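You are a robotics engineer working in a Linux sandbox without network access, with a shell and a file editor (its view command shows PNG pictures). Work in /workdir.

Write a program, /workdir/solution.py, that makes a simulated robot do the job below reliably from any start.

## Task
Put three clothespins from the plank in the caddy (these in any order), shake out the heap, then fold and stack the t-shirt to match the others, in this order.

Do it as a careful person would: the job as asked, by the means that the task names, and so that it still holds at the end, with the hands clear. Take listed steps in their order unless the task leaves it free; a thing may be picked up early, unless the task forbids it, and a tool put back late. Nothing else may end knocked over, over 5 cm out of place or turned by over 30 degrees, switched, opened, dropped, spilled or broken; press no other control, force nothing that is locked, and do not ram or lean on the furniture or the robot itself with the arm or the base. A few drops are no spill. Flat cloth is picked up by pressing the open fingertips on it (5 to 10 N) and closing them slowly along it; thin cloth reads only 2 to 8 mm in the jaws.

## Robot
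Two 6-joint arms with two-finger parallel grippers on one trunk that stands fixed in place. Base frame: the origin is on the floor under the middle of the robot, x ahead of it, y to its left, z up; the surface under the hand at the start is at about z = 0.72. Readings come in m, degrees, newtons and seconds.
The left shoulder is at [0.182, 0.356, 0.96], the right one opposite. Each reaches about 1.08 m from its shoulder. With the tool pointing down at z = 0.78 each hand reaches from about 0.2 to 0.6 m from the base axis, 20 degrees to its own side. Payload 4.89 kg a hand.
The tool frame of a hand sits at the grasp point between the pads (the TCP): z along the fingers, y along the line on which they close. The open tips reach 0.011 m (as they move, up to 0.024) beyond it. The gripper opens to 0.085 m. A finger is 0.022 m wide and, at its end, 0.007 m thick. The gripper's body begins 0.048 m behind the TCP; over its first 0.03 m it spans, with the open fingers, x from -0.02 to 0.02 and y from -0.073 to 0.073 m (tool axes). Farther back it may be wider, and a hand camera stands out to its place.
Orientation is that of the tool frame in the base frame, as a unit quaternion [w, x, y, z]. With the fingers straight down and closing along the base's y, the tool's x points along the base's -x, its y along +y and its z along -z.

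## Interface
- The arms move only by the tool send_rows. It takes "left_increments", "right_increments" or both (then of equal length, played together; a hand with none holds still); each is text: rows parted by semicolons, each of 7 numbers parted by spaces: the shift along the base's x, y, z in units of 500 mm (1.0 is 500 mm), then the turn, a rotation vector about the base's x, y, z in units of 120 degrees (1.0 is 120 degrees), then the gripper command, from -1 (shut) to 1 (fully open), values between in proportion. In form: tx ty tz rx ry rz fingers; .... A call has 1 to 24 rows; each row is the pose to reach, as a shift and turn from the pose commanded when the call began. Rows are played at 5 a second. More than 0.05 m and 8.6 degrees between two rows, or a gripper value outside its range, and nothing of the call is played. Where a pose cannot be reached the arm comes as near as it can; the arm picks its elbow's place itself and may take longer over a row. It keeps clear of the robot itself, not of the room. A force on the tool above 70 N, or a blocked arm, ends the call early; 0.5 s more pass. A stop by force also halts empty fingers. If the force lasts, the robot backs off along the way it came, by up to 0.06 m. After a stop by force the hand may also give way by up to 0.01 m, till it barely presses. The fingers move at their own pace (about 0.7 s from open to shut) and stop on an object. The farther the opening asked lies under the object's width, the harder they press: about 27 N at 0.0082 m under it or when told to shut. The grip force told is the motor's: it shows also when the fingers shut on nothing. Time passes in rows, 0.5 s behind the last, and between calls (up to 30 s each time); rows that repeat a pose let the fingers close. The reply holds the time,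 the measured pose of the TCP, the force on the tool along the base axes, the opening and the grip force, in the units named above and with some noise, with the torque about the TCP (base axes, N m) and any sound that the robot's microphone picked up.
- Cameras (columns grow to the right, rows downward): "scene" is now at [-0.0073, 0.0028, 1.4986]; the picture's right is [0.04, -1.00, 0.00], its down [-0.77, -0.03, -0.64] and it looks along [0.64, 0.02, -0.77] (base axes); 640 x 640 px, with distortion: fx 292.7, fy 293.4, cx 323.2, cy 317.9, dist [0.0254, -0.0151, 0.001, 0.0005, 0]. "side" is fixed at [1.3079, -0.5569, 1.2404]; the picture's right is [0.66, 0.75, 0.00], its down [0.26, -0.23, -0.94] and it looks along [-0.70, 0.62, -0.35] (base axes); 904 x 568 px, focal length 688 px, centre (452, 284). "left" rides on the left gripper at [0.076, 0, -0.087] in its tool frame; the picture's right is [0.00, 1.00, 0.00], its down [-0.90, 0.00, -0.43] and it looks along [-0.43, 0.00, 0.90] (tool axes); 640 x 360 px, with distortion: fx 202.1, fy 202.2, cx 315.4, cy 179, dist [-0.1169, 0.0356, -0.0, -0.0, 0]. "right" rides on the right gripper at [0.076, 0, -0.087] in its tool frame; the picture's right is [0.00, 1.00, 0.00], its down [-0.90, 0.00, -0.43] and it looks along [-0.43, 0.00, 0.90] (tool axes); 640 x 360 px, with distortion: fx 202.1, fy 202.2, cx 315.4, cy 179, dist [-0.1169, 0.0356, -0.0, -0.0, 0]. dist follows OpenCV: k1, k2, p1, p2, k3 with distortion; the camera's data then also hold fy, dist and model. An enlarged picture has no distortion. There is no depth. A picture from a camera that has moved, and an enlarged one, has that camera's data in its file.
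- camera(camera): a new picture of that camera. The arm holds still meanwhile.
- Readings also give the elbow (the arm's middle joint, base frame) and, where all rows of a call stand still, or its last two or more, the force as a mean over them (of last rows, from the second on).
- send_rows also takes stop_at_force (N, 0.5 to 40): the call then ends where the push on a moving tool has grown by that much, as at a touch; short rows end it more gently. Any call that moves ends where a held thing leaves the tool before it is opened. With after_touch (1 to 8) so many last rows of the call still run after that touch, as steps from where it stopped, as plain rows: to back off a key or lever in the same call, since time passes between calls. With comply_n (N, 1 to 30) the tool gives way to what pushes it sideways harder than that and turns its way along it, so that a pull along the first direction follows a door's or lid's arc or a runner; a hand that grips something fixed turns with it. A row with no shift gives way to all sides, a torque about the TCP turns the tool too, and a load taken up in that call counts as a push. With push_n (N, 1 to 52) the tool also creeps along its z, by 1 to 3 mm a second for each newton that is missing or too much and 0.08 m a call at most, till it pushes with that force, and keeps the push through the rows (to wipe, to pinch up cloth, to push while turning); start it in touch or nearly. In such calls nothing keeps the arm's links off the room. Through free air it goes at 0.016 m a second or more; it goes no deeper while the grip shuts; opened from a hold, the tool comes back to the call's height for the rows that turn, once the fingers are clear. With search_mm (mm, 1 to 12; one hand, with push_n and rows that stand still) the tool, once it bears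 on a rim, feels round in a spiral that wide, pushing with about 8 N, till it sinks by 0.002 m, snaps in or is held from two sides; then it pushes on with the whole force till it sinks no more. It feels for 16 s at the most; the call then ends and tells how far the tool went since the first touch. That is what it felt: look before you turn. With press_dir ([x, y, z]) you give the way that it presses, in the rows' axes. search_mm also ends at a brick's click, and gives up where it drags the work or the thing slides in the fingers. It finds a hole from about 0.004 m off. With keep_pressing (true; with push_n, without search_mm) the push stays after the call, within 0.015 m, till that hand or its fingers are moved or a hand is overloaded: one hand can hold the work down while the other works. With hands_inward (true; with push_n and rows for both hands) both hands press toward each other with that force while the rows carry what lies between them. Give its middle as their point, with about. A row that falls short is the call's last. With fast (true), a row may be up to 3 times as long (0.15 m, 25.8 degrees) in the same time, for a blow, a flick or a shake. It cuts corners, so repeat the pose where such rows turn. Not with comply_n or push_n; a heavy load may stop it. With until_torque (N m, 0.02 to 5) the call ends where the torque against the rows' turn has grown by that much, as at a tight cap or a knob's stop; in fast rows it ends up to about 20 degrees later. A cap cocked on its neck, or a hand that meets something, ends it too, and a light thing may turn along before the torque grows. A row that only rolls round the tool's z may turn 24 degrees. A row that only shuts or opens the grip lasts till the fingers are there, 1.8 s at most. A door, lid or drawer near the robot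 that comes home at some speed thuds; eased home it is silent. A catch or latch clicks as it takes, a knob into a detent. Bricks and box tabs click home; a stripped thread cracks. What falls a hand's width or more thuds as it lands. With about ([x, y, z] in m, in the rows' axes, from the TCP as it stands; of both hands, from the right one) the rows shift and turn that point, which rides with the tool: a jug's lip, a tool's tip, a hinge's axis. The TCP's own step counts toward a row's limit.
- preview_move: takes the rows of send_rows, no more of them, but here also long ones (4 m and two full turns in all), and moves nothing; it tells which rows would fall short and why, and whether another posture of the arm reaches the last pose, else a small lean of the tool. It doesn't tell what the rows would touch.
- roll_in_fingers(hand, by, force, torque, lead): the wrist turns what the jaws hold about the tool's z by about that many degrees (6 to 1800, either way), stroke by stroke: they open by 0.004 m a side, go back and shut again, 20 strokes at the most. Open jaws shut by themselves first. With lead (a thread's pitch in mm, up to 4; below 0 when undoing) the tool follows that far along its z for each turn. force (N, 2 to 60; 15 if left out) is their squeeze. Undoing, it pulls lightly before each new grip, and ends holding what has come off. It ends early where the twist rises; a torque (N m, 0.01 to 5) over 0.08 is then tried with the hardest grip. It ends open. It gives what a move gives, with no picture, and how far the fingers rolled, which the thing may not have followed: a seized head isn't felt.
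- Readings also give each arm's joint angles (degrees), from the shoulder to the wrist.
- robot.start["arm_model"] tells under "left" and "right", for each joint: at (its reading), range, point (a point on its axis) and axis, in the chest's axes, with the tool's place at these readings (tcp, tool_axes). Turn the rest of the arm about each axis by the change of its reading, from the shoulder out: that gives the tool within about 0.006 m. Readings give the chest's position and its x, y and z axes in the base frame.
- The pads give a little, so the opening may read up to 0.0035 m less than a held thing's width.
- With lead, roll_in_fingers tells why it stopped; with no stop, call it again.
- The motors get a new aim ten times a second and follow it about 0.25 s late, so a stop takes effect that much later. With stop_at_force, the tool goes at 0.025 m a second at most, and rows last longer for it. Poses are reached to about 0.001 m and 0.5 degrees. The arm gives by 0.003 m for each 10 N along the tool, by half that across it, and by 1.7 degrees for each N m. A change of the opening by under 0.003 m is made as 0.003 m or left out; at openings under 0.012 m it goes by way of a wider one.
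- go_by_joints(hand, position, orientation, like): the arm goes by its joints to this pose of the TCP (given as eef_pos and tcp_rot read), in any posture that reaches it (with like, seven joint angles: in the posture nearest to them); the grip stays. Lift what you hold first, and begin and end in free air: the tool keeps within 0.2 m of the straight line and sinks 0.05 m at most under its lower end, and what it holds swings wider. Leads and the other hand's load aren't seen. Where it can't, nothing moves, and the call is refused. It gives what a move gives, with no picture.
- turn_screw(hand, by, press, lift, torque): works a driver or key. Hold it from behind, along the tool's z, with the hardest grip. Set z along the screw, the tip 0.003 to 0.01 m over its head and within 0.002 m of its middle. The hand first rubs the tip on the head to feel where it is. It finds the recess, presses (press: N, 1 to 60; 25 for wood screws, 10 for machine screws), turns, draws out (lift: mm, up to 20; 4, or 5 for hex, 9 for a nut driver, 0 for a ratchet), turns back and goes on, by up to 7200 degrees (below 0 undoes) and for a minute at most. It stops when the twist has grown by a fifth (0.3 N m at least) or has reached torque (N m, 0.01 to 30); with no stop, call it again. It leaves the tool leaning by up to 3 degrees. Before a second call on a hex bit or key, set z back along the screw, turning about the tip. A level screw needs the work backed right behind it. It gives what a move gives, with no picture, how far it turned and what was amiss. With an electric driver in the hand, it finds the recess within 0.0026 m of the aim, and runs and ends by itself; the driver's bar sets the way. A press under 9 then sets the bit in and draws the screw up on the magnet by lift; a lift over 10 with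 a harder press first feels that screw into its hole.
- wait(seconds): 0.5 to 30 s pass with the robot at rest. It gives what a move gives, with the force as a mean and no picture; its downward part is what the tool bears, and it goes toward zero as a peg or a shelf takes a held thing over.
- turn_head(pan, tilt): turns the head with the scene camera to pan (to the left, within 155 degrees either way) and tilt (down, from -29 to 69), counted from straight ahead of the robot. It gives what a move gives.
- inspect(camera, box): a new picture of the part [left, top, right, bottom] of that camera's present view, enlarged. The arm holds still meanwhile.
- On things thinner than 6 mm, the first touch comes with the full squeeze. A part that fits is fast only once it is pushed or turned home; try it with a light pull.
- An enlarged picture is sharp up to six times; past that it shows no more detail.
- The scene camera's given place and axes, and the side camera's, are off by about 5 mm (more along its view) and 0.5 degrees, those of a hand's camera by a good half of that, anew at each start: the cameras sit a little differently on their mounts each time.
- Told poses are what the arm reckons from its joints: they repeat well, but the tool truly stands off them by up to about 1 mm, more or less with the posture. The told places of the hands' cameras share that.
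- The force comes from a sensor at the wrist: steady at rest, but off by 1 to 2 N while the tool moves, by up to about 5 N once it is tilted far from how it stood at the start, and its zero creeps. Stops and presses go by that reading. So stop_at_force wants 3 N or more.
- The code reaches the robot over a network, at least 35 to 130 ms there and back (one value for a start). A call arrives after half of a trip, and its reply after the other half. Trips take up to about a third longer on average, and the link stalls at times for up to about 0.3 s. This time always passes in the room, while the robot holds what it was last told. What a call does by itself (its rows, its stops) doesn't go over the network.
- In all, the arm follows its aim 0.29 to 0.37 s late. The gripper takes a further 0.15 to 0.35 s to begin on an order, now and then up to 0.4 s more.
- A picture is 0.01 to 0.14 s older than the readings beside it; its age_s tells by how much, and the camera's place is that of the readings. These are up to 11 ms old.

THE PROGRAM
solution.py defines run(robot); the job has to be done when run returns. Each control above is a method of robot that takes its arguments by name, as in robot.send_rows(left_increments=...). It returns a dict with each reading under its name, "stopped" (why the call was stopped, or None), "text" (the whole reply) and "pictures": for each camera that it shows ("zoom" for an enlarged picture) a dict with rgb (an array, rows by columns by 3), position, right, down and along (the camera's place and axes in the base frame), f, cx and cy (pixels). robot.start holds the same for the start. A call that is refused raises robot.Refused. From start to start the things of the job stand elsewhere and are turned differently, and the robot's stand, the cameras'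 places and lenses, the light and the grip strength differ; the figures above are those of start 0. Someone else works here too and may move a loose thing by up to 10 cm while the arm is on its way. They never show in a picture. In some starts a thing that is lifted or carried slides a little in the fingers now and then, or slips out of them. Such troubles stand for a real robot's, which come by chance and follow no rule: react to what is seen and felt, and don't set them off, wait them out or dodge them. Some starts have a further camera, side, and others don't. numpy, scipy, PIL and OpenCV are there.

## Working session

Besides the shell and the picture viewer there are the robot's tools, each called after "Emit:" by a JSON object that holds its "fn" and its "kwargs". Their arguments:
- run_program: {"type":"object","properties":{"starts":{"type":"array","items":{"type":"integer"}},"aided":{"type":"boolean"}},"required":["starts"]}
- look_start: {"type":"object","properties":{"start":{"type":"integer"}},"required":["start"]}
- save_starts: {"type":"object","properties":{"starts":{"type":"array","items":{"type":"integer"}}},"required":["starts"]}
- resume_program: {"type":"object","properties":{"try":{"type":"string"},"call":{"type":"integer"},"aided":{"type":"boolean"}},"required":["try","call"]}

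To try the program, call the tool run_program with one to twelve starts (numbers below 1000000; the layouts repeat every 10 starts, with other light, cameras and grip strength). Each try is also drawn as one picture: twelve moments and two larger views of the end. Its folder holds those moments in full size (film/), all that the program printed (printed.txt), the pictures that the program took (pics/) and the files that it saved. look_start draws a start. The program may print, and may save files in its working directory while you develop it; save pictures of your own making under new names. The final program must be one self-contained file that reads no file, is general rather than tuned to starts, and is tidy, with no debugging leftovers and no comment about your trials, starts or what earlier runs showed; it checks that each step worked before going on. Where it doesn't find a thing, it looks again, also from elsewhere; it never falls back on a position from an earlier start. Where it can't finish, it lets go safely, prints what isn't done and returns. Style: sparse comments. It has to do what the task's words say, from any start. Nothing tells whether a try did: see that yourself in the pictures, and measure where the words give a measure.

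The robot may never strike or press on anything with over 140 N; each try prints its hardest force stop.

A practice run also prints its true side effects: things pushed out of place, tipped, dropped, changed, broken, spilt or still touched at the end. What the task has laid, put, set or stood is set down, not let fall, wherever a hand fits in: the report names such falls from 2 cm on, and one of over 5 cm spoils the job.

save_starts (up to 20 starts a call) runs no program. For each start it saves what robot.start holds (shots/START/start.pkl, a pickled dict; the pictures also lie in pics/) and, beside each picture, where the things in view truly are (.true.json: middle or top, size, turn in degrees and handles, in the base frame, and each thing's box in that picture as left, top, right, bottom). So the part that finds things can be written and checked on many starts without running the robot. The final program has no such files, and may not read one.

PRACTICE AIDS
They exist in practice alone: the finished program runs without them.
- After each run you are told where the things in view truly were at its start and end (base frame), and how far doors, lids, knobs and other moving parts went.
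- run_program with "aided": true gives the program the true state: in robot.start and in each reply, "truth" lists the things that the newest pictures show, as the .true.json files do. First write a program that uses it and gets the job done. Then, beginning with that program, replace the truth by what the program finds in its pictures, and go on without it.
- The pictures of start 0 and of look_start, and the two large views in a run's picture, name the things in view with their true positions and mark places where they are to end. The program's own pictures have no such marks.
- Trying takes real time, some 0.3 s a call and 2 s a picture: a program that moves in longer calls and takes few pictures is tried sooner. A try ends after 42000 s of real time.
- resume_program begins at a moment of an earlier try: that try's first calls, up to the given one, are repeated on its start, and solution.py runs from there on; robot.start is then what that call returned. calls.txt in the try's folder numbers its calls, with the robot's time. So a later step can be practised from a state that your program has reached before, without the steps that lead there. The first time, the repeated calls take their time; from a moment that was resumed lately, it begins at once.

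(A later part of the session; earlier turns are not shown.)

View /workdir/v/m_a.png

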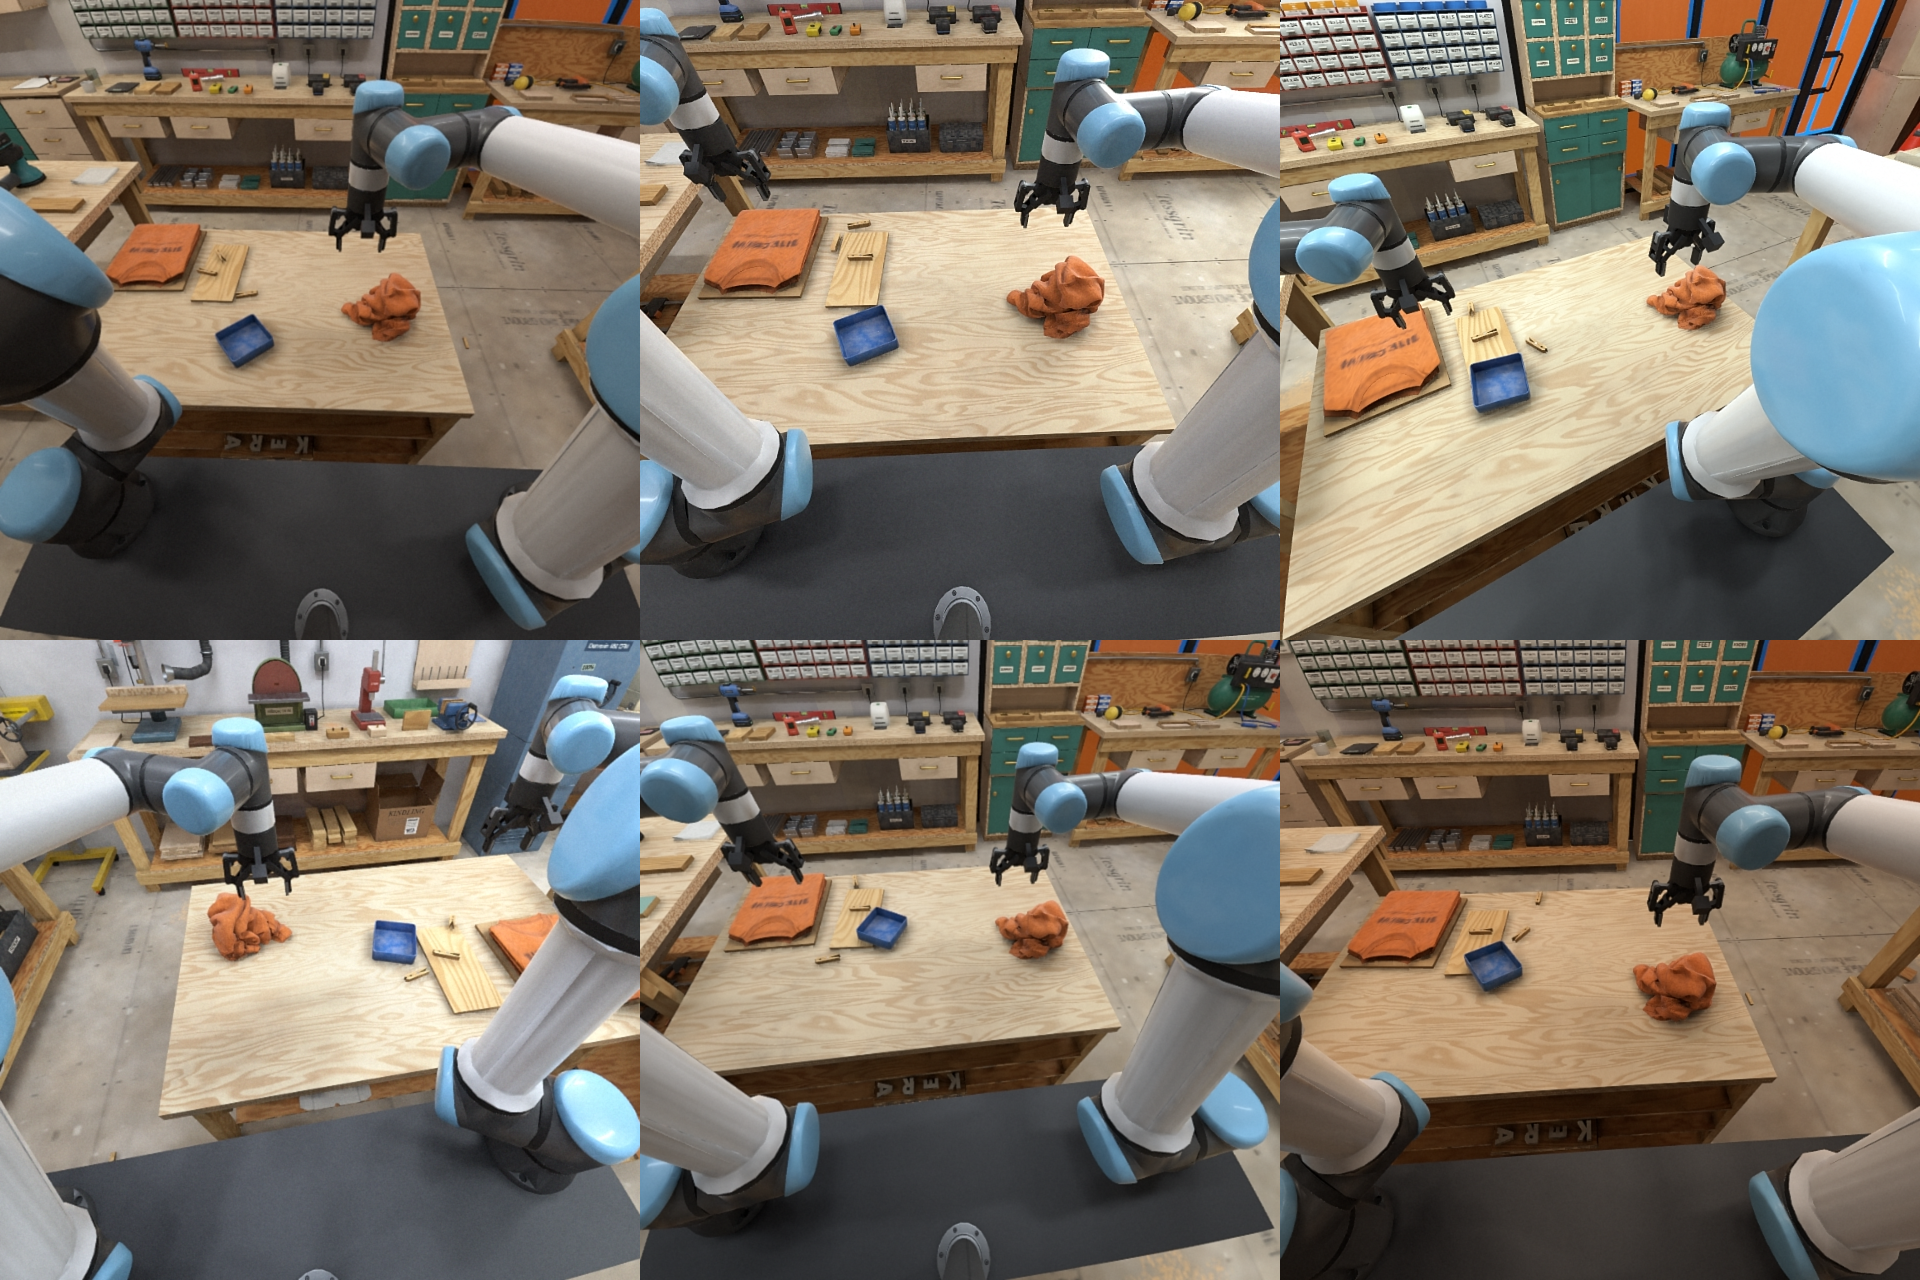

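View /workdir/v/m_b.png

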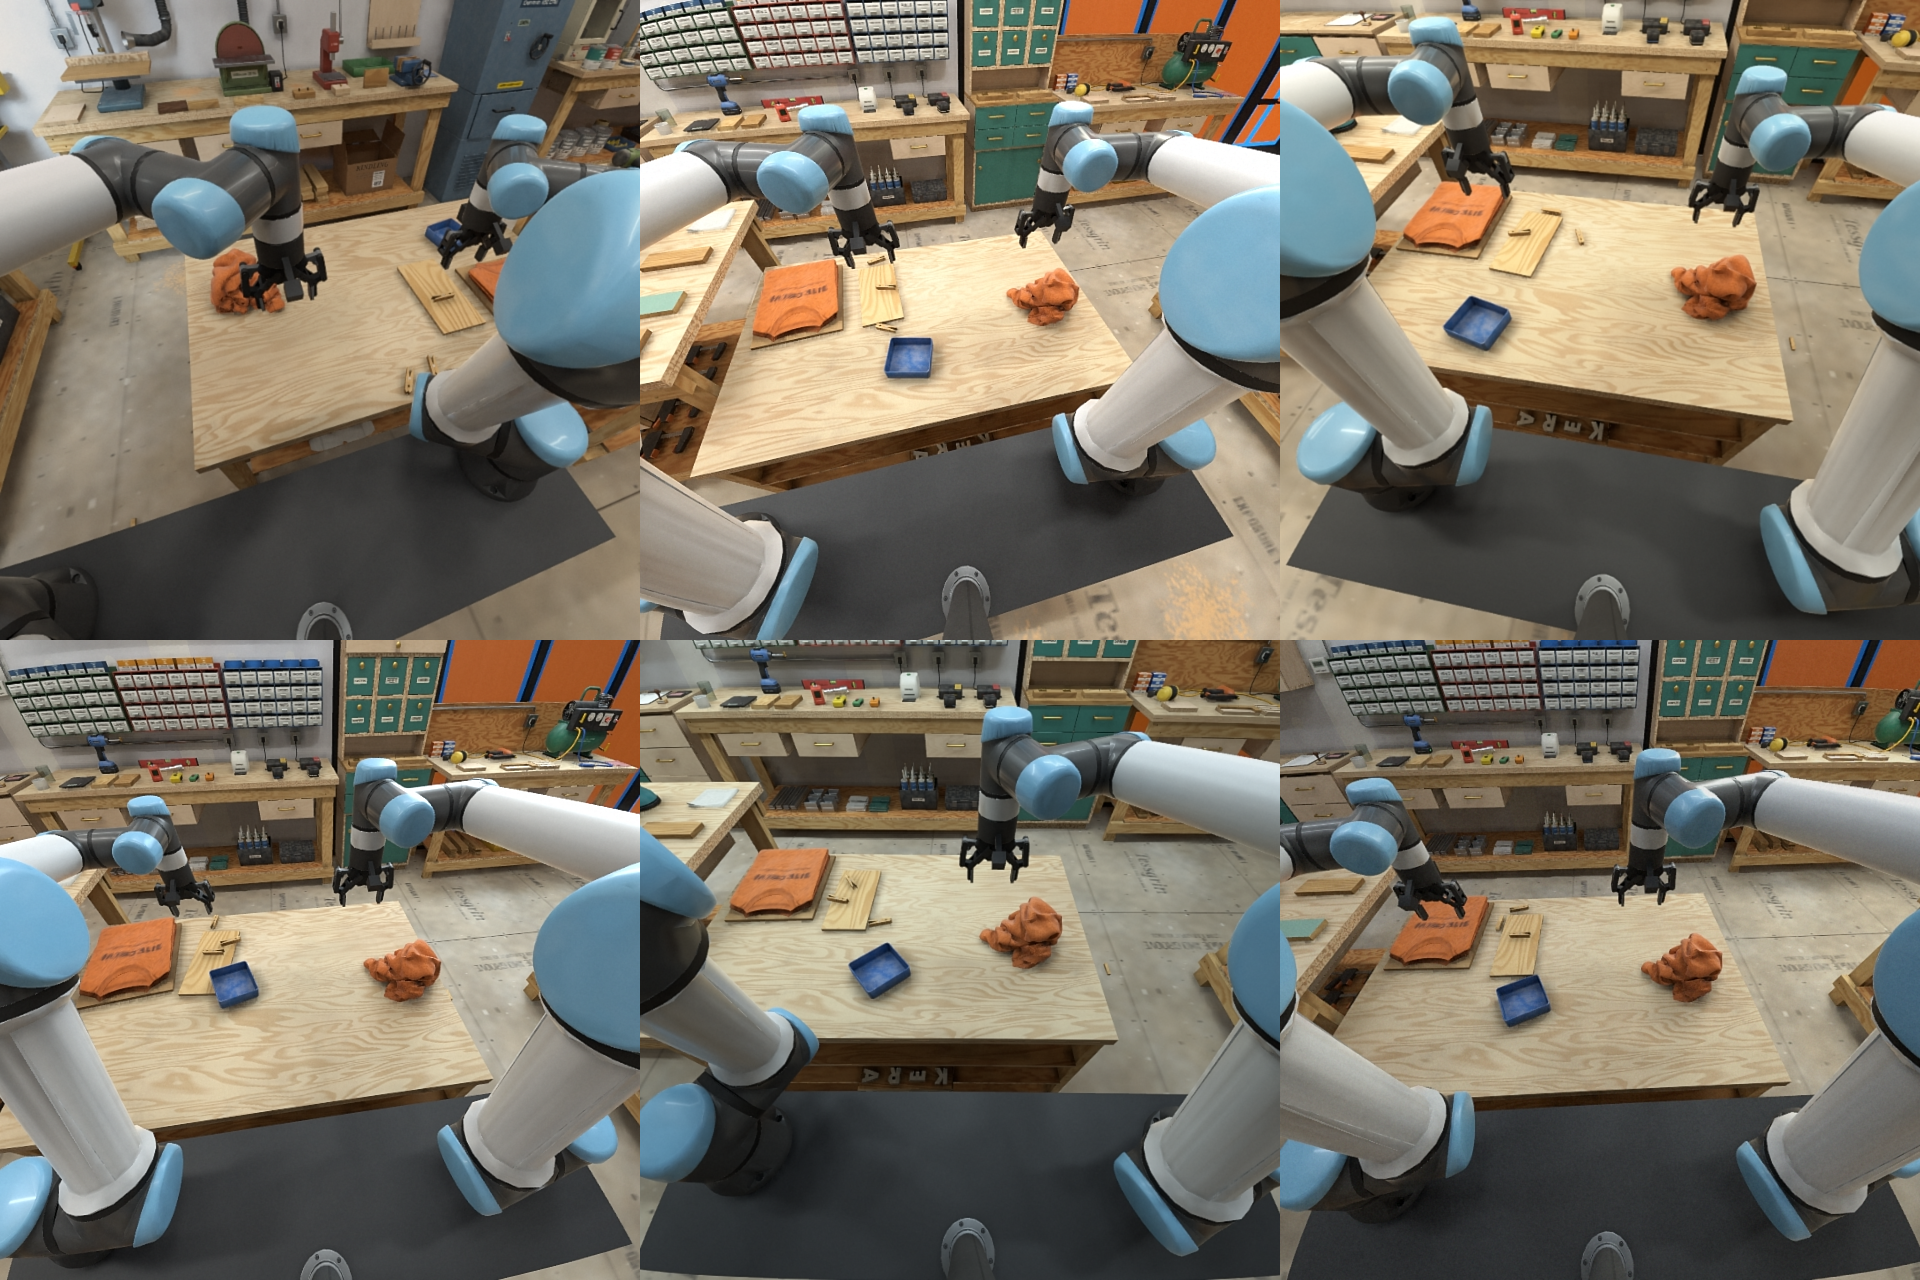

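```bash
cd /workdir; cat > lib.py <<'EOF'
import numpy as np, cv2, json, pickle
def proj(c,P):
    P=np.asarray(P,float); d=P-np.asarray(c['position'])
    x=d@np.asarray(c['right']); y=d@np.asarray(c['down']); z=d@np.asarray(c['along'])
    z=np.where(z<1e-3,1e-3,z); x=x/z;y=y/z
    if c.get('dist') is not None:
        k1,k2,p1,p2,k3=c['dist']; r2=np.minimum(x*x+y*y,9)
        s=1+k1*r2+k2*r2**2+k3*r2**3
        x,y=x*s+2*p1*x*y+p2*(r2+2*x*x), y*s+p1*(r2+2*y*y)+2*p2*x*y
    return np.stack([c['f']*x+c['cx'],c.get('fy',c['f'])*y+c['cy']],-1)
def ortho(c,z=0.72,x0=0.1,x1=1.3,y0=-1.2,y1=1.0,res=0.0025):
    xs=np.arange(x1,x0,-res); ys=np.arange(y1,y0,-res)
    X,Y=np.meshgrid(xs,ys,indexing='ij')
    uv=proj(c,np.stack([X,Y,np.full_like(X,z)],-1)).astype(np.float32)
    return cv2.remap(c['rgb'],uv[...,0],uv[...,1],cv2.INTER_CUBIC)
def loadpic(p):
    c=json.load(open(p[:-4]+'.json')); c['rgb']=cv2.imread(p)[...,::-1].copy(); return c
def grid(im,x1=1.3,y1=1.0,res=0.0025):
    im=im.copy()
    for x in np.arange(0.2,1.31,0.2):
        r=int((x1-x)/res); cv2.line(im,(0,r),(im.shape[1],r),(0,255,255),1); cv2.putText(im,'%.1f'%x,(0,r),0,.4,(255,255,255))
    for y in np.arange(-1.2,1.01,0.2):
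        r=int((y1-y)/res); cv2.line(im,(r,0),(r,im.shape[0]),(0,255,255),1); cv2.putText(im,'%.1f'%y,(r,12),0,.4,(255,255,255))
    return im
EOF
python3 -c "
from lib import *
ims=[]
for s in range(10):
    d=pickle.load(open(f'shots/{s}/start.pkl','rb'))
    im=grid(ortho(d['pictures']['scene'],res=0.0035),res=0.0035); cv2.putText(im,str(s),(20,50),0,1.2,(255,0,0),2); ims.append(im[...,::-1])
    print(s,list(d['pictures']),d['left_eef_pos'],d['right_eef_pos'],d['head pan, tilt'],d['pictures']['scene']['f'],d['pictures']['scene']['position'],d['pictures']['left']['f'],d['pictures']['left']['rgb'].shape)
ims+= [ims[0]*0]*2
cv2.imwrite('v/o.png',np.vstack([np.hstack(ims[i:i+3]) for i in range(0,12,3)]))
for s in range(10,20):
    d=pickle.load(open(f'shots/{s}/start.pkl','rb'))
    t=json.load(open(f'shots/{s}/pics/000_scene.true.json'))
    print(s,list(d['pictures']),d['left_eef_pos'],d['right_eef_pos'],d['head pan, tilt'],d['pictures']['scene']['f'],d['pictures']['left']['f'])
    print('   ',[(x['name'][:8],x.get('centre',x.get('top')),x.get('yaw')) for x in t['things']])
"
```

```text
0 ['scene', 'right', 'left', 'side'] [0.3464, 0.6793, 1.0543] [0.556, -0.0689, 1.0839] [2.0, 50.5] 292.7 [-0.0073  0.0028  1.4986] 202.1 (360, 640, 3)
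1 ['scene', 'right', 'left', 'side'] [0.6374, 0.4365, 1.071] [0.5837, -0.2124, 1.0226] [-3.0, 54.1] 334.9 [-0.011  -0.004   1.4939] 202.1 (360, 640, 3)
2 ['scene', 'right', 'left', 'side'] [0.6427, 0.0701, 0.9984] [0.4538, -0.4613, 1.08] [-27.2, 44.7] 328.7 [-0.0113 -0.0384  1.507 ] 202.1 (360, 640, 3)
3 ['scene', 'right', 'left', 'side'] [0.5605, 0.0089, 1.0627] [0.5928, -0.546, 1.0923] [-9.8, 49.8] 328.6 [-0.0077 -0.0136  1.4997] 202.1 (360, 640, 3)
4 ['scene', 'right', 'left', 'side'] [0.6107, 0.3576, 1.0802] [0.6283, -0.2237, 1.0202] [-6.4, 51.5] 288.2 [-0.0086 -0.0087  1.4974] 202.1 (360, 640, 3)
5 ['scene', 'right', 'left', 'side'] [0.3727, 0.6451, 1.0143] [0.5232, -0.2002, 1.0611] [-4.3, 46.7] 319.6 [-0.0038 -0.0062  1.5041] 202.1 (360, 640, 3)
6 ['scene', 'right', 'left', 'side'] [0.381, -0.0736, 1.079] [0.4445, -0.513, 1.0083] [-17.4, 50.3] 314.5 [-0.0107 -0.0236  1.499 ] 202.1 (360, 640, 3)
7 ['scene', 'right', 'left', 'side'] [0.5528, 0.0917, 1.0892] [0.5647, -0.3516, 1.0677] [-12.3, 50.6] 270.1 [-0.0092 -0.0167  1.4985] 202.1 (360, 640, 3)
8 ['scene', 'right', 'left', 'side'] [0.6136, 0.3845, 1.0691] [0.6739, -0.1587, 1.0083] [9.0, 53.9] 321.5 [-0.0116  0.0118  1.4941] 202.1 (360, 640, 3)
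9 ['scene', 'right', 'left', 'side'] [0.6992, 0.2862, 1.0056] [0.5775, -0.1833, 1.0844] [-7.7, 46.8] 280.2 [-0.0044 -0.0109  1.504 ] 202.1 (360, 640, 3)
10 ['scene', 'right', 'left', 'side'] [0.3573, 0.6807, 0.9969] [0.5577, -0.0547, 1.0593] [0.6, 52.9] 303.2 202.1
    [('clothesp', [0.734, 0.301, 0.728], -76.0), ('peg tub', [0.521, 0.262, 0.724], -140.0), ('clothesp', [0.834, 0.469, 0.742], -104.0), ('clothesp', [0.934, 0.444, 0.742], 33.0), ('orange t', [0.668, -0.204, 0.764], None)]
11 ['scene', 'right', 'left', 'side'] [0.5658, 0.3869, 1.0347] [0.548, -0.1172, 1.0725] [-2.9, 48.7] 278.0 202.1
    [('clothesp', [0.789, 0.293, 0.742], 89.0), ('peg tub', [0.489, 0.235, 0.724], 23.0), ('clothesp', [0.968, 0.325, 0.728], -77.0), ('clothesp', [0.875, 0.389, 0.729], 176.0), ('orange t', [0.589, -0.317, 0.764], None), ('caddy', [0.489, 0.235, 0.742], 23.0), ('plank', [0.759, 0.293, 0.727], 89.0), ('folded o', [0.838, 0.592, 0.763], 90.0), ('folded o', [0.821, 0.601, 0.743], 87.0)]
12 ['scene', 'right', 'left', 'side'] [0.4475, 0.4725, 1.0318] [0.4469, -0.5043, 1.0851] [-27.3, 47.8] 318.6 202.1
    [('clothesp', [0.796, -0.029, 0.742], 90.0), ('peg tub', [0.593, -0.028, 0.736], 171.0), ('clothesp', [0.953, -0.016, 0.736], -4.0), ('clothesp', [0.693, -0.163, 0.728], -152.0), ('orange t', [0.626, -0.714, 0.764], None), ('routing ', [0.57, 0.61, 0.909], -90.0), ('painted ', [0.72, 0.61, 0.909], -90.0)]
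13 ['scene', 'right', 'left', 'side'] [0.5582, 0.0598, 1.0276] [0.5064, -0.3948, 1.034] [-12.8, 50.6] 293.4 202.1
    [('clothesp', [0.579, -0.501, 0.742], 66.0), ('peg tub', [0.655, -0.36, 0.724], -108.0), ('clothesp', [0.528, -0.391, 0.728], 105.0), ('clothesp', [0.716, -0.582, 0.739], -31.0), ('orange t', [0.785, 0.112, 0.764], None), ('plank', [0.545, -0.52, 0.727], -90.0), ('caddy', [0.655, -0.36, 0.742], -108.0)]
14 ['scene', 'right', 'left', 'side'] [0.6997, 0.3878, 1.0406] [0.5346, -0.1686, 1.0685] [-5.4, 51.3] 300.5 202.1
    [('clothesp', [0.657, 0.379, 0.728], 98.0), ('peg tub', [0.762, 0.198, 0.734], 64.0), ('clothesp', [1.083, 0.337, 0.728], 11.0), ('clothesp', [0.89, 0.293, 0.742], 86.0), ('orange t', [0.687, -0.353, 0.764], None), ('caddy', [0.762, 0.195, 0.753], 64.0), ('plank', [0.86, 0.295, 0.727], 86.0), ('folded o', [0.925, 0.583, 0.763], 91.0), ('folded o', [0.907, 0.59, 0.743], 89.0), ('shirt bo', [0.916, 0.587, 0.727], 90.0)]
15 ['scene', 'right', 'left', 'side'] [0.5483, 0.3446, 1.0919] [0.6478, -0.2247, 0.9992] [-4.1, 51.4] 281.1 202.1
    [('clothesp', [1.087, 0.194, 0.728], 175.0), ('peg tub', [0.701, 0.302, 0.737], 126.0), ('clothesp', [0.873, 0.238, 0.728], -36.0), ('clothesp', [0.88, 0.38, 0.742], 89.0), ('orange t', [0.586, -0.268, 0.764], None), ('caddy', [0.701, 0.299, 0.755], 126.0)]
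16 ['scene', 'right', 'left', 'side'] [0.4723, -0.0436, 1.1042] [0.1617, -0.8021, 1.1033] [-14.5, 52.1] 271.1 202.1
    [('clothesp', [0.311, -0.368, 0.728], 148.0), ('peg tub', [0.835, -0.808, 0.724], 100.0), ('clothesp', [0.326, -0.452, 0.728], 164.0), ('clothesp', [0.551, -0.615, 0.742], -89.0), ('orange t', [0.784, 0.017, 0.764], None)]
17 ['scene', 'right', 'left', 'side'] [0.4147, 0.5665, 1.0732] [0.5358, -0.3949, 1.0813] [-17.9, 52.1] 331.2 202.1
    [('clothesp', [0.631, 0.135, 0.728], 63.0), ('peg tub', [0.48, 0.06, 0.724], -13.0), ('clothesp', [1.026, 0.162, 0.728], 109.0), ('clothesp', [0.831, 0.126, 0.742], 75.0), ('orange t', [0.627, -0.485, 0.764], None), ('routing ', [0.57, 0.81, 0.909], -90.0), ('painted ', [0.72, 0.81, 0.909], -90.0)]
18 ['scene', 'right', 'left', 'side'] [0.6203, 0.4463, 0.9984] [0.5508, -0.103, 1.0584] [7.6, 48.6] 274.2 202.1
    [('clothesp', [1.018, 0.379, 0.729], -94.0), ('peg tub', [0.458, 0.45, 0.724], -15.0), ('clothesp', [0.862, 0.458, 0.742], 105.0), ('clothesp', [0.888, 0.24, 0.728], -157.0), ('orange t', [0.693, -0.237, 0.764], None), ('caddy', [0.458, 0.45, 0.742], -15.0), ('plank', [0.834, 0.417, 0.727], 84.0)]
19 ['scene', 'right', 'left', 'side'] [0.4983, 0.256, 1.0868] [0.6089, -0.1915, 1.1036] [-11.8, 44.0] 304.2 202.1
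    [('clothesp', [0.997, 0.338, 0.728], -7.0), ('peg tub', [0.617, 0.221, 0.734], -69.0), ('clothesp', [0.846, 0.253, 0.742], -74.0), ('clothesp', [0.794, 0.314, 0.742], 83.0), ('orange t', [0.596, -0.39, 0.764], None), ('caddy', [0.617, 0.219, 0.752], -69.0)]
```

View /workdir/v/o.png

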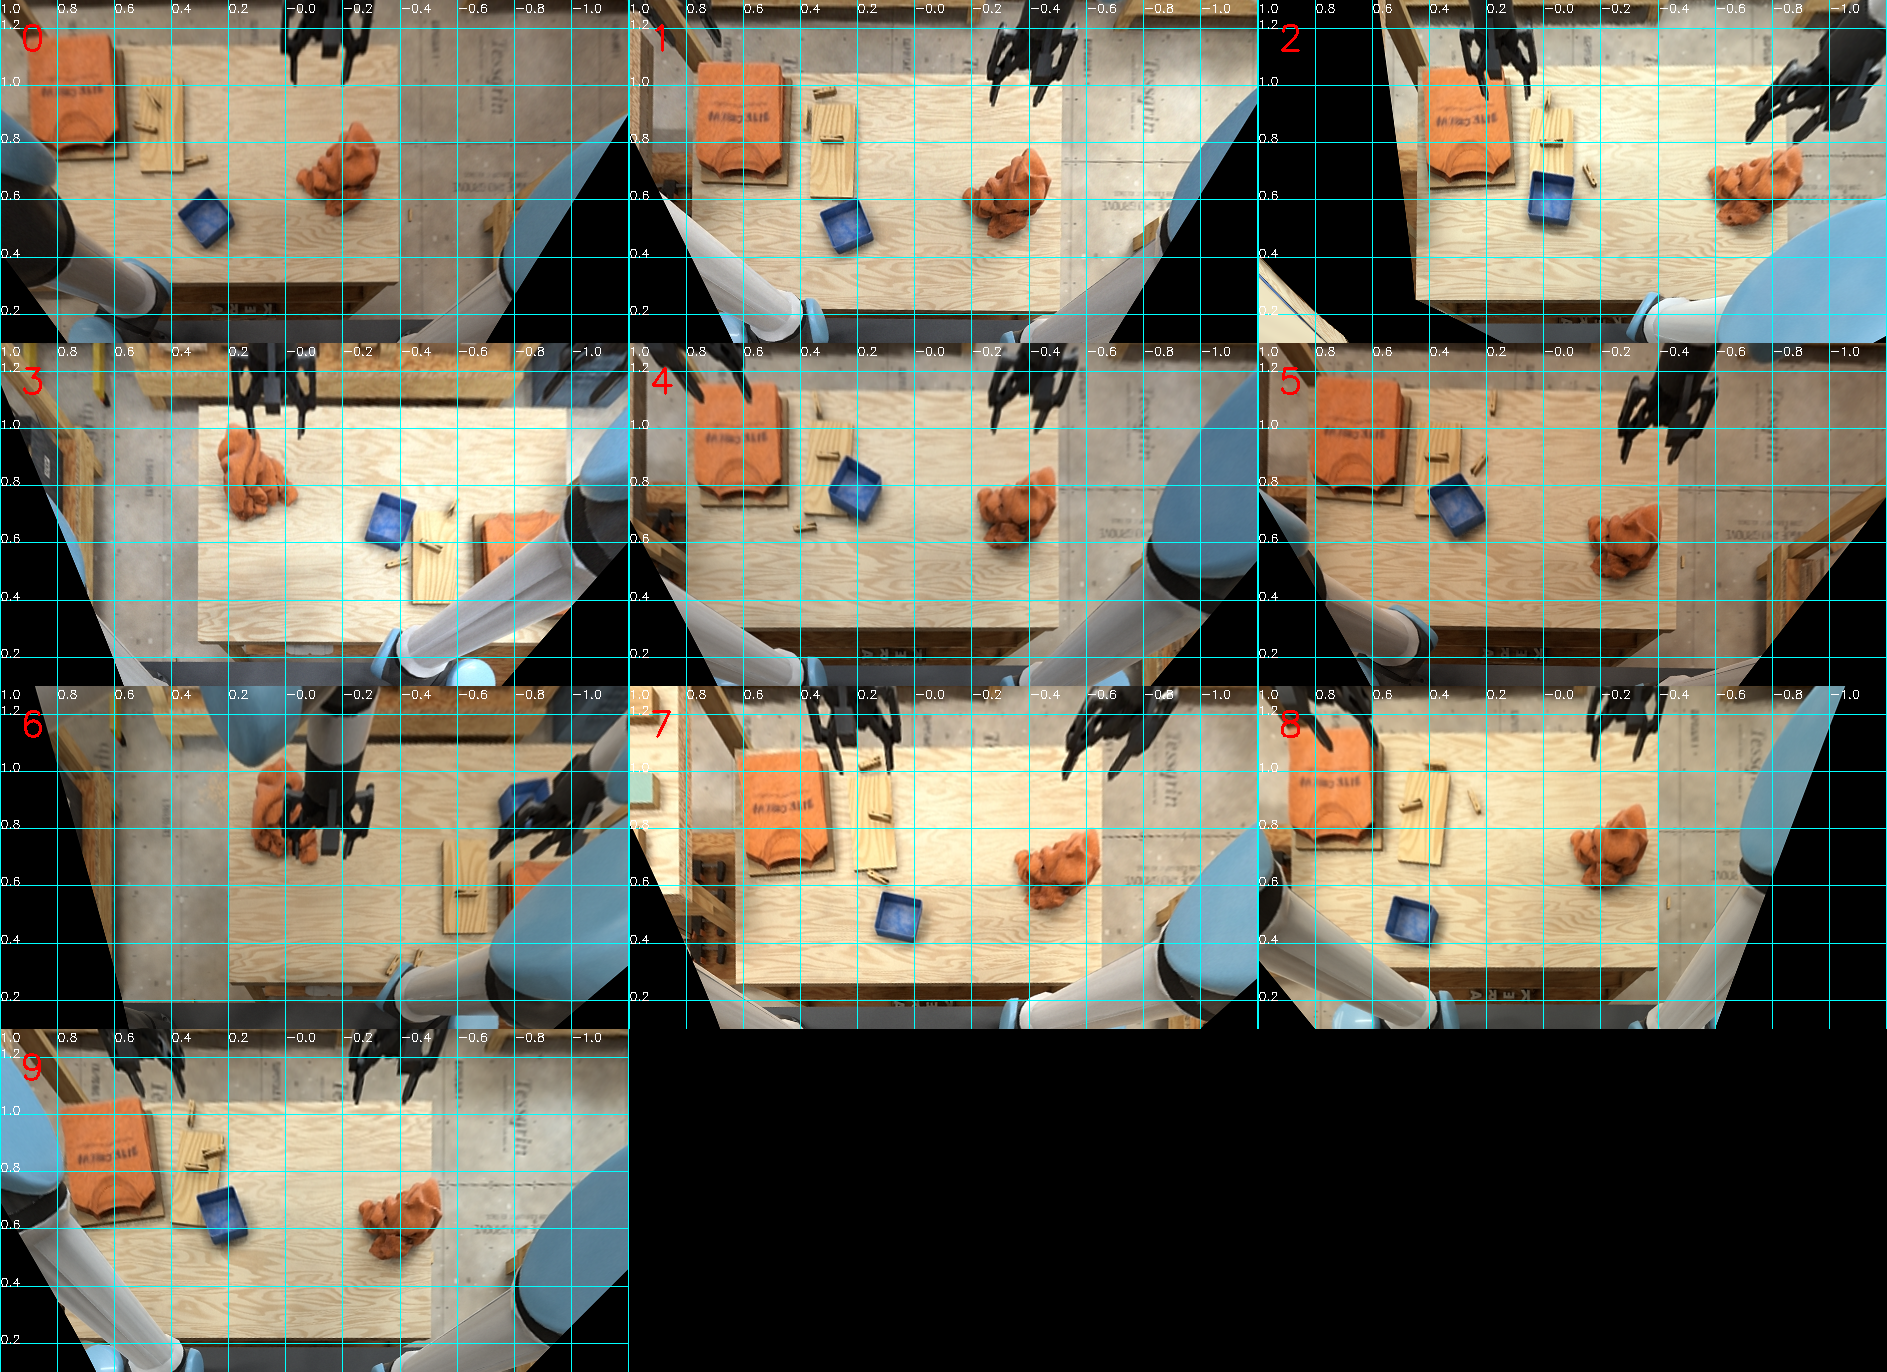

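```bash
cd /workdir; cat > base.py <<'EOF'
import numpy as np, cv2, time
from scipy.spatial.transform import Rotation as Rot
H=('left','right')
def quat(q): return Rot.from_quat([q[1],q[2],q[3],q[0]])
DOWN=Rot.from_matrix(np.diag([-1.,1,-1]))
def down(yaw=0,pitch=0,roll=0):
    # yaw about z; pitch>0: fingers point toward the hand's forward (+x at yaw 0)
    return Rot.from_euler('z',yaw,degrees=True)*Rot.from_euler('x',roll,degrees=True)*Rot.from_euler('y',-pitch,degrees=True)*DOWN
class Bot:
    def __init__(s,robot):
        s.r=robot; s.last=robot.start
        s.p={h:np.array(s.last[h+'_eef_pos'],float) for h in H}
        s.R={h:quat(s.last[h+'_tcp_rot']) for h in H}
        s.g={h:(1.0 if s.last[h+'_finger_gap']>0.08 else -1.0 if s.last[h+'_gripper_force']>3 else s.last[h+'_finger_gap']/0.0425-1) for h in H}
    def sync(s,h):
        s.p[h]=np.array(s.last[h+'_eef_pos'],float); s.R[h]=quat(s.last[h+'_tcp_rot'])
    def play(s,tr,**kw):
        n=max(len(t) for t in tr.values())
        tr={h:t+[t[-1]]*(n-len(t)) for h,t in tr.items()}
        for i in range(0,n,24):
            a={}
            for h,t in tr.items():
                a[h+'_increments']='; '.join(' '.join('%.5f'%v for v in [*((p-s.p[h])/0.5),*((R*s.R[h].inv()).as_rotvec(degrees=True)/120),g]) for p,R,g in t[i:i+24])
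            s.last=s.r.send_rows(**a,**kw)
            for h,t in tr.items():
                s.p[h],s.R[h],s.g[h]=t[i:i+24][-1]
                e=np.linalg.norm(s.p[h]-s.last[h+'_eef_pos'])
                if s.last['stopped'] or 'push_n' in kw or e>0.015:
                    if e>0.015 and not s.last['stopped'] and 'push_n' not in kw: print('short',h,s.p[h],s.last[h+'_eef_pos'],s.last['text'][:300])
                    s.sync(h)
            if s.last['stopped']:
                print('stopped:',s.last['stopped']); break
        return s.last
    def path(s,goals,step=0.045,turn=8,hold=0,**kw):
        # goals: list of {hand:(p,R,g)}
        hands=sorted({h for g in goals for h in g})
        cur={h:(s.p[h],s.R[h],s.g[h]) for h in hands}; tr={h:[] for h in hands}
        for g in goals:
            nx={}
            for h in hands:
                q=list(g.get(h,()))+[None]*3
                nx[h]=(cur[h][0] if q[0] is None else np.array(q[0],float),cur[h][1] if q[1] is None else q[1],cur[h][2] if q[2] is None else q[2])
            rv={h:(nx[h][1]*cur[h][1].inv()).as_rotvec(degrees=True) for h in hands}
            n=int(max(1,*[np.ceil(max(np.linalg.norm(nx[h][0]-cur[h][0])/step,np.linalg.norm(rv[h])/turn)-1e-6) for h in hands]))
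            for h in hands:
                for k in range(1,n+1):
                    u=k/n
                    tr[h].append((cur[h][0]+u*(nx[h][0]-cur[h][0]),Rot.from_rotvec(rv[h]*u,degrees=True)*cur[h][1],cur[h][2]+u*(nx[h][2]-cur[h][2])))
            cur=nx
        for h in hands: tr[h]+=[tr[h][-1]]*hold
        return s.play(tr,**kw)
    def go(s,h,p=None,R=None,g=None,**kw): return s.path([{h:(p,R,g)}],**kw)
    def both(s,l,r,**kw): return s.path([{'left':l,'right':r}],**kw)
    def rep(s,tag=''):
        L=s.last
        print(tag,'t=%.1f'%L['time_s'],*['%s p=%s F=%s gap=%.4f gf=%.0f'%(h[0],L[h+'_eef_pos'],L[h+'_force'],L[h+'_finger_gap'],L[h+'_gripper_force']) for h in H])
    def truth(s,name='orange t-shirt'):
        for t in s.last.get('truth',[]) if isinstance(s.last.get('truth'),list) else s.last.get('truth',{}).get('things',[]):
            if t['name']==name: print(t); return t
    def cam(s,*cs):
        for c in cs: s.last=s.r.camera(camera=c)
        return s.last['pictures'][cs[-1]]
EOF
cat > mk.sh <<'EOF'
#!/bin/bash
cat base.py $1 > solution.py
EOF
chmod +x mk.sh
cat > e1.py <<'EOF'
def run(robot):
    b=Bot(robot)
    print(type(robot.start.get('truth')),dir(robot))
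    r=robot.inspect(camera='scene',box=[90,200,220,310]); print({k:v for k,v in r['pictures']['zoom'].items() if k!='rgb'},r['pictures']['zoom']['rgb'].shape,r['time_s'])
    r=robot.inspect(camera='scene',box=[180,220,290,330])
    r=robot.inspect(camera='scene',box=[320,250,440,370])
    b.go('left',[0.8,0.7,1.0],down(0,-15)); print(b.last['text'],b.last.keys(),b.last['pictures'].keys())
    b.cam('left'); robot.inspect(camera='left',box=[200,30,440,230])
    b.go('left',[0.5,0.7,1.1],down(0))
    b.go('right',[0.67,-0.22,0.95],down(0)); b.cam('right')
    b.go('right',[0.67,-0.22,0.80]); b.rep()
    b.go('right',g=-1,hold=3); b.rep()
    b.go('right',[0.67,-0.1,1.2]); b.rep(); b.cam('scene','side'); b.truth()
    b.go('right',[0.65,-0.1,1.5],down(0,60)); b.rep(); b.cam('scene','side'); b.truth()
    print(b.last['text'])
EOF
./mk.sh e1.py
```

```text
(no output)
```

Emit:
{"fn": "run_program", "kwargs": {"starts": [0], "aided": true}}

```text
start 0: the program crashed; ended at 0 s after 1 calls; force stops 0; side effects: none; picture: runs/002_start0/film.png
truly, at the start (base frame, m): clothespin middle [0.734, 0.301, 0.728], turned -76.0 degrees; peg tub top [0.521, 0.262, 0.724], turned -140.0 degrees; clothespin middle [0.834, 0.469, 0.742], turned -104.0 degrees; clothespin middle [0.934, 0.444, 0.742], turned 33.0 degrees; orange t-shirt middle [0.668, -0.204, 0.764], its own corners (two of the hem, then the upper outer ends) [[0.751, -0.159, 0.724], [0.666, -0.226, 0.722], [0.692, -0.054, 0.732], [0.755, -0.232, 0.721]], the middle of its top edge [0.554, -0.218, 0.724], 12% lying open
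truly, at the end (base frame, m): clothespin middle [0.734, 0.301, 0.728], turned -76.0 degrees; peg tub top [0.521, 0.262, 0.724], turned -140.0 degrees; clothespin middle [0.834, 0.469, 0.742], turned -104.0 degrees; clothespin middle [0.934, 0.444, 0.742], turned 33.0 degrees; orange t-shirt middle [0.668, -0.204, 0.764], its own corners (two of the hem, then the upper outer ends) [[0.751, -0.159, 0.724], [0.666, -0.226, 0.722], [0.692, -0.054, 0.732], [0.755, -0.232, 0.721]], the middle of its top edge [0.554, -0.218, 0.724], 12% lying open
<class 'list'> ['Refused', '__class__', '__delattr__', '__dict__', '__dir__', '__doc__', '__eq__', '__firstlineno__', '__format__', '__ge__', '__getattr__', '__getattribute__', '__getstate__', '__gt__', '__hash__', '__init__', '__init_subclass__', '__le__', '__lt__', '__module__', '__ne__', '__new__', '__reduce__', '__reduce_ex__', '__repr__', '__setattr__', '__sizeof__', '__static_attributes__', '__str__', '__subclasshook__', '__weakref__', '_answer', '_n', 'start']
Traceback (most recent call last):
  File "solution.py", line 66, in run
    r=robot.inspect(camera='scene',box=[90,200,220,310]); print({k:v for k,v in r['pictures']['zoom'].items() if k!='rgb'},r['pictures']['zoom']['rgb'].shape,r['time_s'])
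                                                                                                                                                              ~^^^^^^^^^^
KeyError: 'time_s'
```

```bash
cd /workdir; python3 - <<'EOF'
s=open('base.py').read()
s=s.replace("""        for c in cs: s.last=s.r.camera(camera=c)
        return s.last['pictures'][cs[-1]]""","""        for c in cs: s.last={**s.last,**s.r.camera(camera=c)}
        return s.last['pictures'][cs[-1]]""")
open('base.py','w').write(s)
s=open('e1.py').read().replace(",r['time_s'])",",r.keys(),r['text'])").replace("print(type(robot.start.get('truth')),dir(robot))","")
open('e1.py','w').write(s)
EOF
./mk.sh e1.py
```

```text
(no output)
```

Emit:
{"fn": "run_program", "kwargs": {"starts": [0], "aided": true}}

```text
start 0: the program ran to its end; ended at 20 s after 17 calls; force stops 0; side effects: crew tee is still touched; picture: runs/003_start0/film.png
truly, at the start (base frame, m): clothespin middle [0.734, 0.301, 0.728], turned -76.0 degrees; peg tub top [0.521, 0.262, 0.724], turned -140.0 degrees; clothespin middle [0.834, 0.469, 0.742], turned -104.0 degrees; clothespin middle [0.934, 0.444, 0.742], turned 33.0 degrees; orange t-shirt middle [0.668, -0.204, 0.764], its own corners (two of the hem, then the upper outer ends) [[0.751, -0.159, 0.724], [0.666, -0.226, 0.722], [0.692, -0.054, 0.732], [0.755, -0.232, 0.721]], the middle of its top edge [0.554, -0.218, 0.724], 12% lying open
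truly, at the end (base frame, m): clothespin middle [0.734, 0.301, 0.728], turned -76.0 degrees; peg tub top [0.521, 0.262, 0.724], turned -140.0 degrees; clothespin middle [0.834, 0.469, 0.742], turned -104.0 degrees; clothespin middle [0.934, 0.444, 0.742], turned 33.0 degrees; orange t-shirt middle [0.694, -0.111, 1.359], its own corners (two of the hem, then the upper outer ends) [[0.772, -0.063, 1.321], [0.755, -0.132, 1.368], [0.733, -0.037, 1.2], [0.644, -0.193, 1.155]], the middle of its top edge [0.72, -0.121, 1.181], 8% lying open; routing template middle [0.62, 1.06, 0.909], turned -90.0 degrees

left_eef_pos: [0.7995, 0.6994, 1.0004]
left_tcp_rot: [-0.13, 0.0, 0.992, -0.001]
left_force: [0.1, 0.4, -0.2]
left_moment: [-0.08, 0.02, 0.02]
left_finger_gap: 0.0853
left_gripper_force: 0.0
left_joint angles: [-28.3, 56.5, 0.0, 24.3, 67.5, 96.9, -27.5]
left_elbow: [0.3759, 0.582, 1.194]
right_eef_pos: [0.556, -0.069, 1.084]
right_tcp_rot: [0.001, 0.001, 1.0, 0.001]
right_force: [0.5, 0.0, 0.0]
right_moment: [-0.04, 0.08, 0.01]
right_finger_gap: 0.0853
right_gripper_force: 0.0
right_joint angles: [22.6, 14.1, 0.0, 82.7, 96.9, 90.0, 22.6]
right_elbow: [0.1528, -0.3738, 1.372]
left joints allow a turn about the tool's z of: [140.0, -200.0]
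chest position: [0.0001, -0.0002, 0.96]
chest axes: [[1.0, -0.0002, 0.0], [0.0002, 1.0, 0.0002], [0.0, -0.0002, 1.0]]
head pan, tilt: [2.0, 50.5] dict_keys(['stopped', 'text', 'time_s', 'left_eef_pos', 'left_tcp_rot', 'left_force', 'left_moment', 'left_finger_gap', 'left_gripper_force', 'left_joint angles', 'left_elbow', 'right_eef_pos', 'right_tcp_rot', 'right_force', 'right_moment', 'right_finger_gap', 'right_gripper_force', 'right_joint angles', 'right_elbow', "left joints allow a turn about the tool's z of", 'chest position', 'chest axes', 'head pan, tilt', 'truth', 'pictures']) dict_keys([])
 t=9.8 l p=[0.4996, 0.6999, 1.0998] F=[-0.3, -0.1, -0.3] gap=0.0853 gf=0 r p=[0.6695, -0.2199, 0.8002] F=[0.2, -0.6, 1.3] gap=0.0853 gf=0
 t=14.0 l p=[0.4995, 0.6998, 1.0998] F=[-0.3, 0.3, 0.0] gap=0.0853 gf=0 r p=[0.6699, -0.2195, 0.8004] F=[0.2, -0.2, 1.8] gap=0.0096 gf=26
 t=16.7 l p=[0.4995, 0.6998, 1.0998] F=[-0.4, -0.2, -0.1] gap=0.0853 gf=0 r p=[0.6699, -0.0995, 1.2001] F=[0.0, -0.4, -1.8] gap=0.0096 gf=26
{'name': 'orange t-shirt', 'centre': [0.685, -0.108, 1.037], 'corners': [[0.687, -0.219, 0.878], [0.804, -0.086, 0.963], [0.754, -0.013, 0.984], [0.587, -0.089, 1.2]], 'top_z': 1.226, 'own_corners': [[0.76, -0.03, 0.966], [0.72, -0.104, 1.016], [0.64, -0.05, 0.876], [0.768, -0.138, 0.839]], 'lies_open': 0.09, 'neck': [0.67, -0.157, 0.858]}
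 t=19.4 l p=[0.4996, 0.6998, 1.0997] F=[-0.4, 0.0, -0.5] gap=0.0853 gf=0 r p=[0.6495, -0.1002, 1.5003] F=[1.2, -1.9, 0.7] gap=0.0096 gf=26
{'name': 'orange t-shirt', 'centre': [0.693, -0.111, 1.359], 'corners': [[0.68, -0.233, 1.283], [0.786, -0.098, 1.365], [0.732, -0.001, 1.211], [0.6, -0.103, 1.447]], 'top_z': 1.537, 'own_corners': [[0.772, -0.063, 1.321], [0.755, -0.133, 1.368], [0.733, -0.037, 1.2], [0.634, -0.192, 1.156]], 'lies_open': 0.08, 'neck': [0.719, -0.123, 1.181]}
taken
```

```bash
cd /workdir; ls runs/*/ runs/*/pics; cat runs/003*/calls.txt
```

```text
runs/002_start0/:
calls.txt
film
film.png
pics
printed.txt
solution.py

runs/002_start0/pics:
000_left.json
000_left.png
000_right.json
000_right.png
000_scene.json
000_scene.png
000_side.json
000_side.png
001_zoom.json
001_zoom.png

runs/003_start0/:
calls.txt
film
film.png
pics
printed.txt
solution.py

runs/003_start0/pics:
000_left.json
000_left.png
000_right.json
000_right.png
000_scene.json
000_scene.png
000_side.json
000_side.png
001_zoom.json
001_zoom.png
002_zoom.json
002_zoom.png
003_zoom.json
003_zoom.png
005_left.json
005_left.png
006_zoom.json
006_zoom.png
010_right.json
010_right.png
015_scene.json
015_scene.png
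016_side.json
016_side.png
018_scene.json
018_scene.png
019_side.json
019_side.png
1 0.2 s inspect
2 0.3 s inspect
3 0.4 s inspect
4 3.4 s send_rows
5 3.6 s camera
6 3.7 s inspect
7 6.1 s send_rows
8 8.1 s send_rows
9 8.2 s camera
10 9.8 s send_rows
11 14.0 s send_rows
12 16.7 s send_rows
13 16.9 s camera
14 17.0 s camera
15 19.4 s send_rows
16 19.5 s camera
17 19.7 s camera
```

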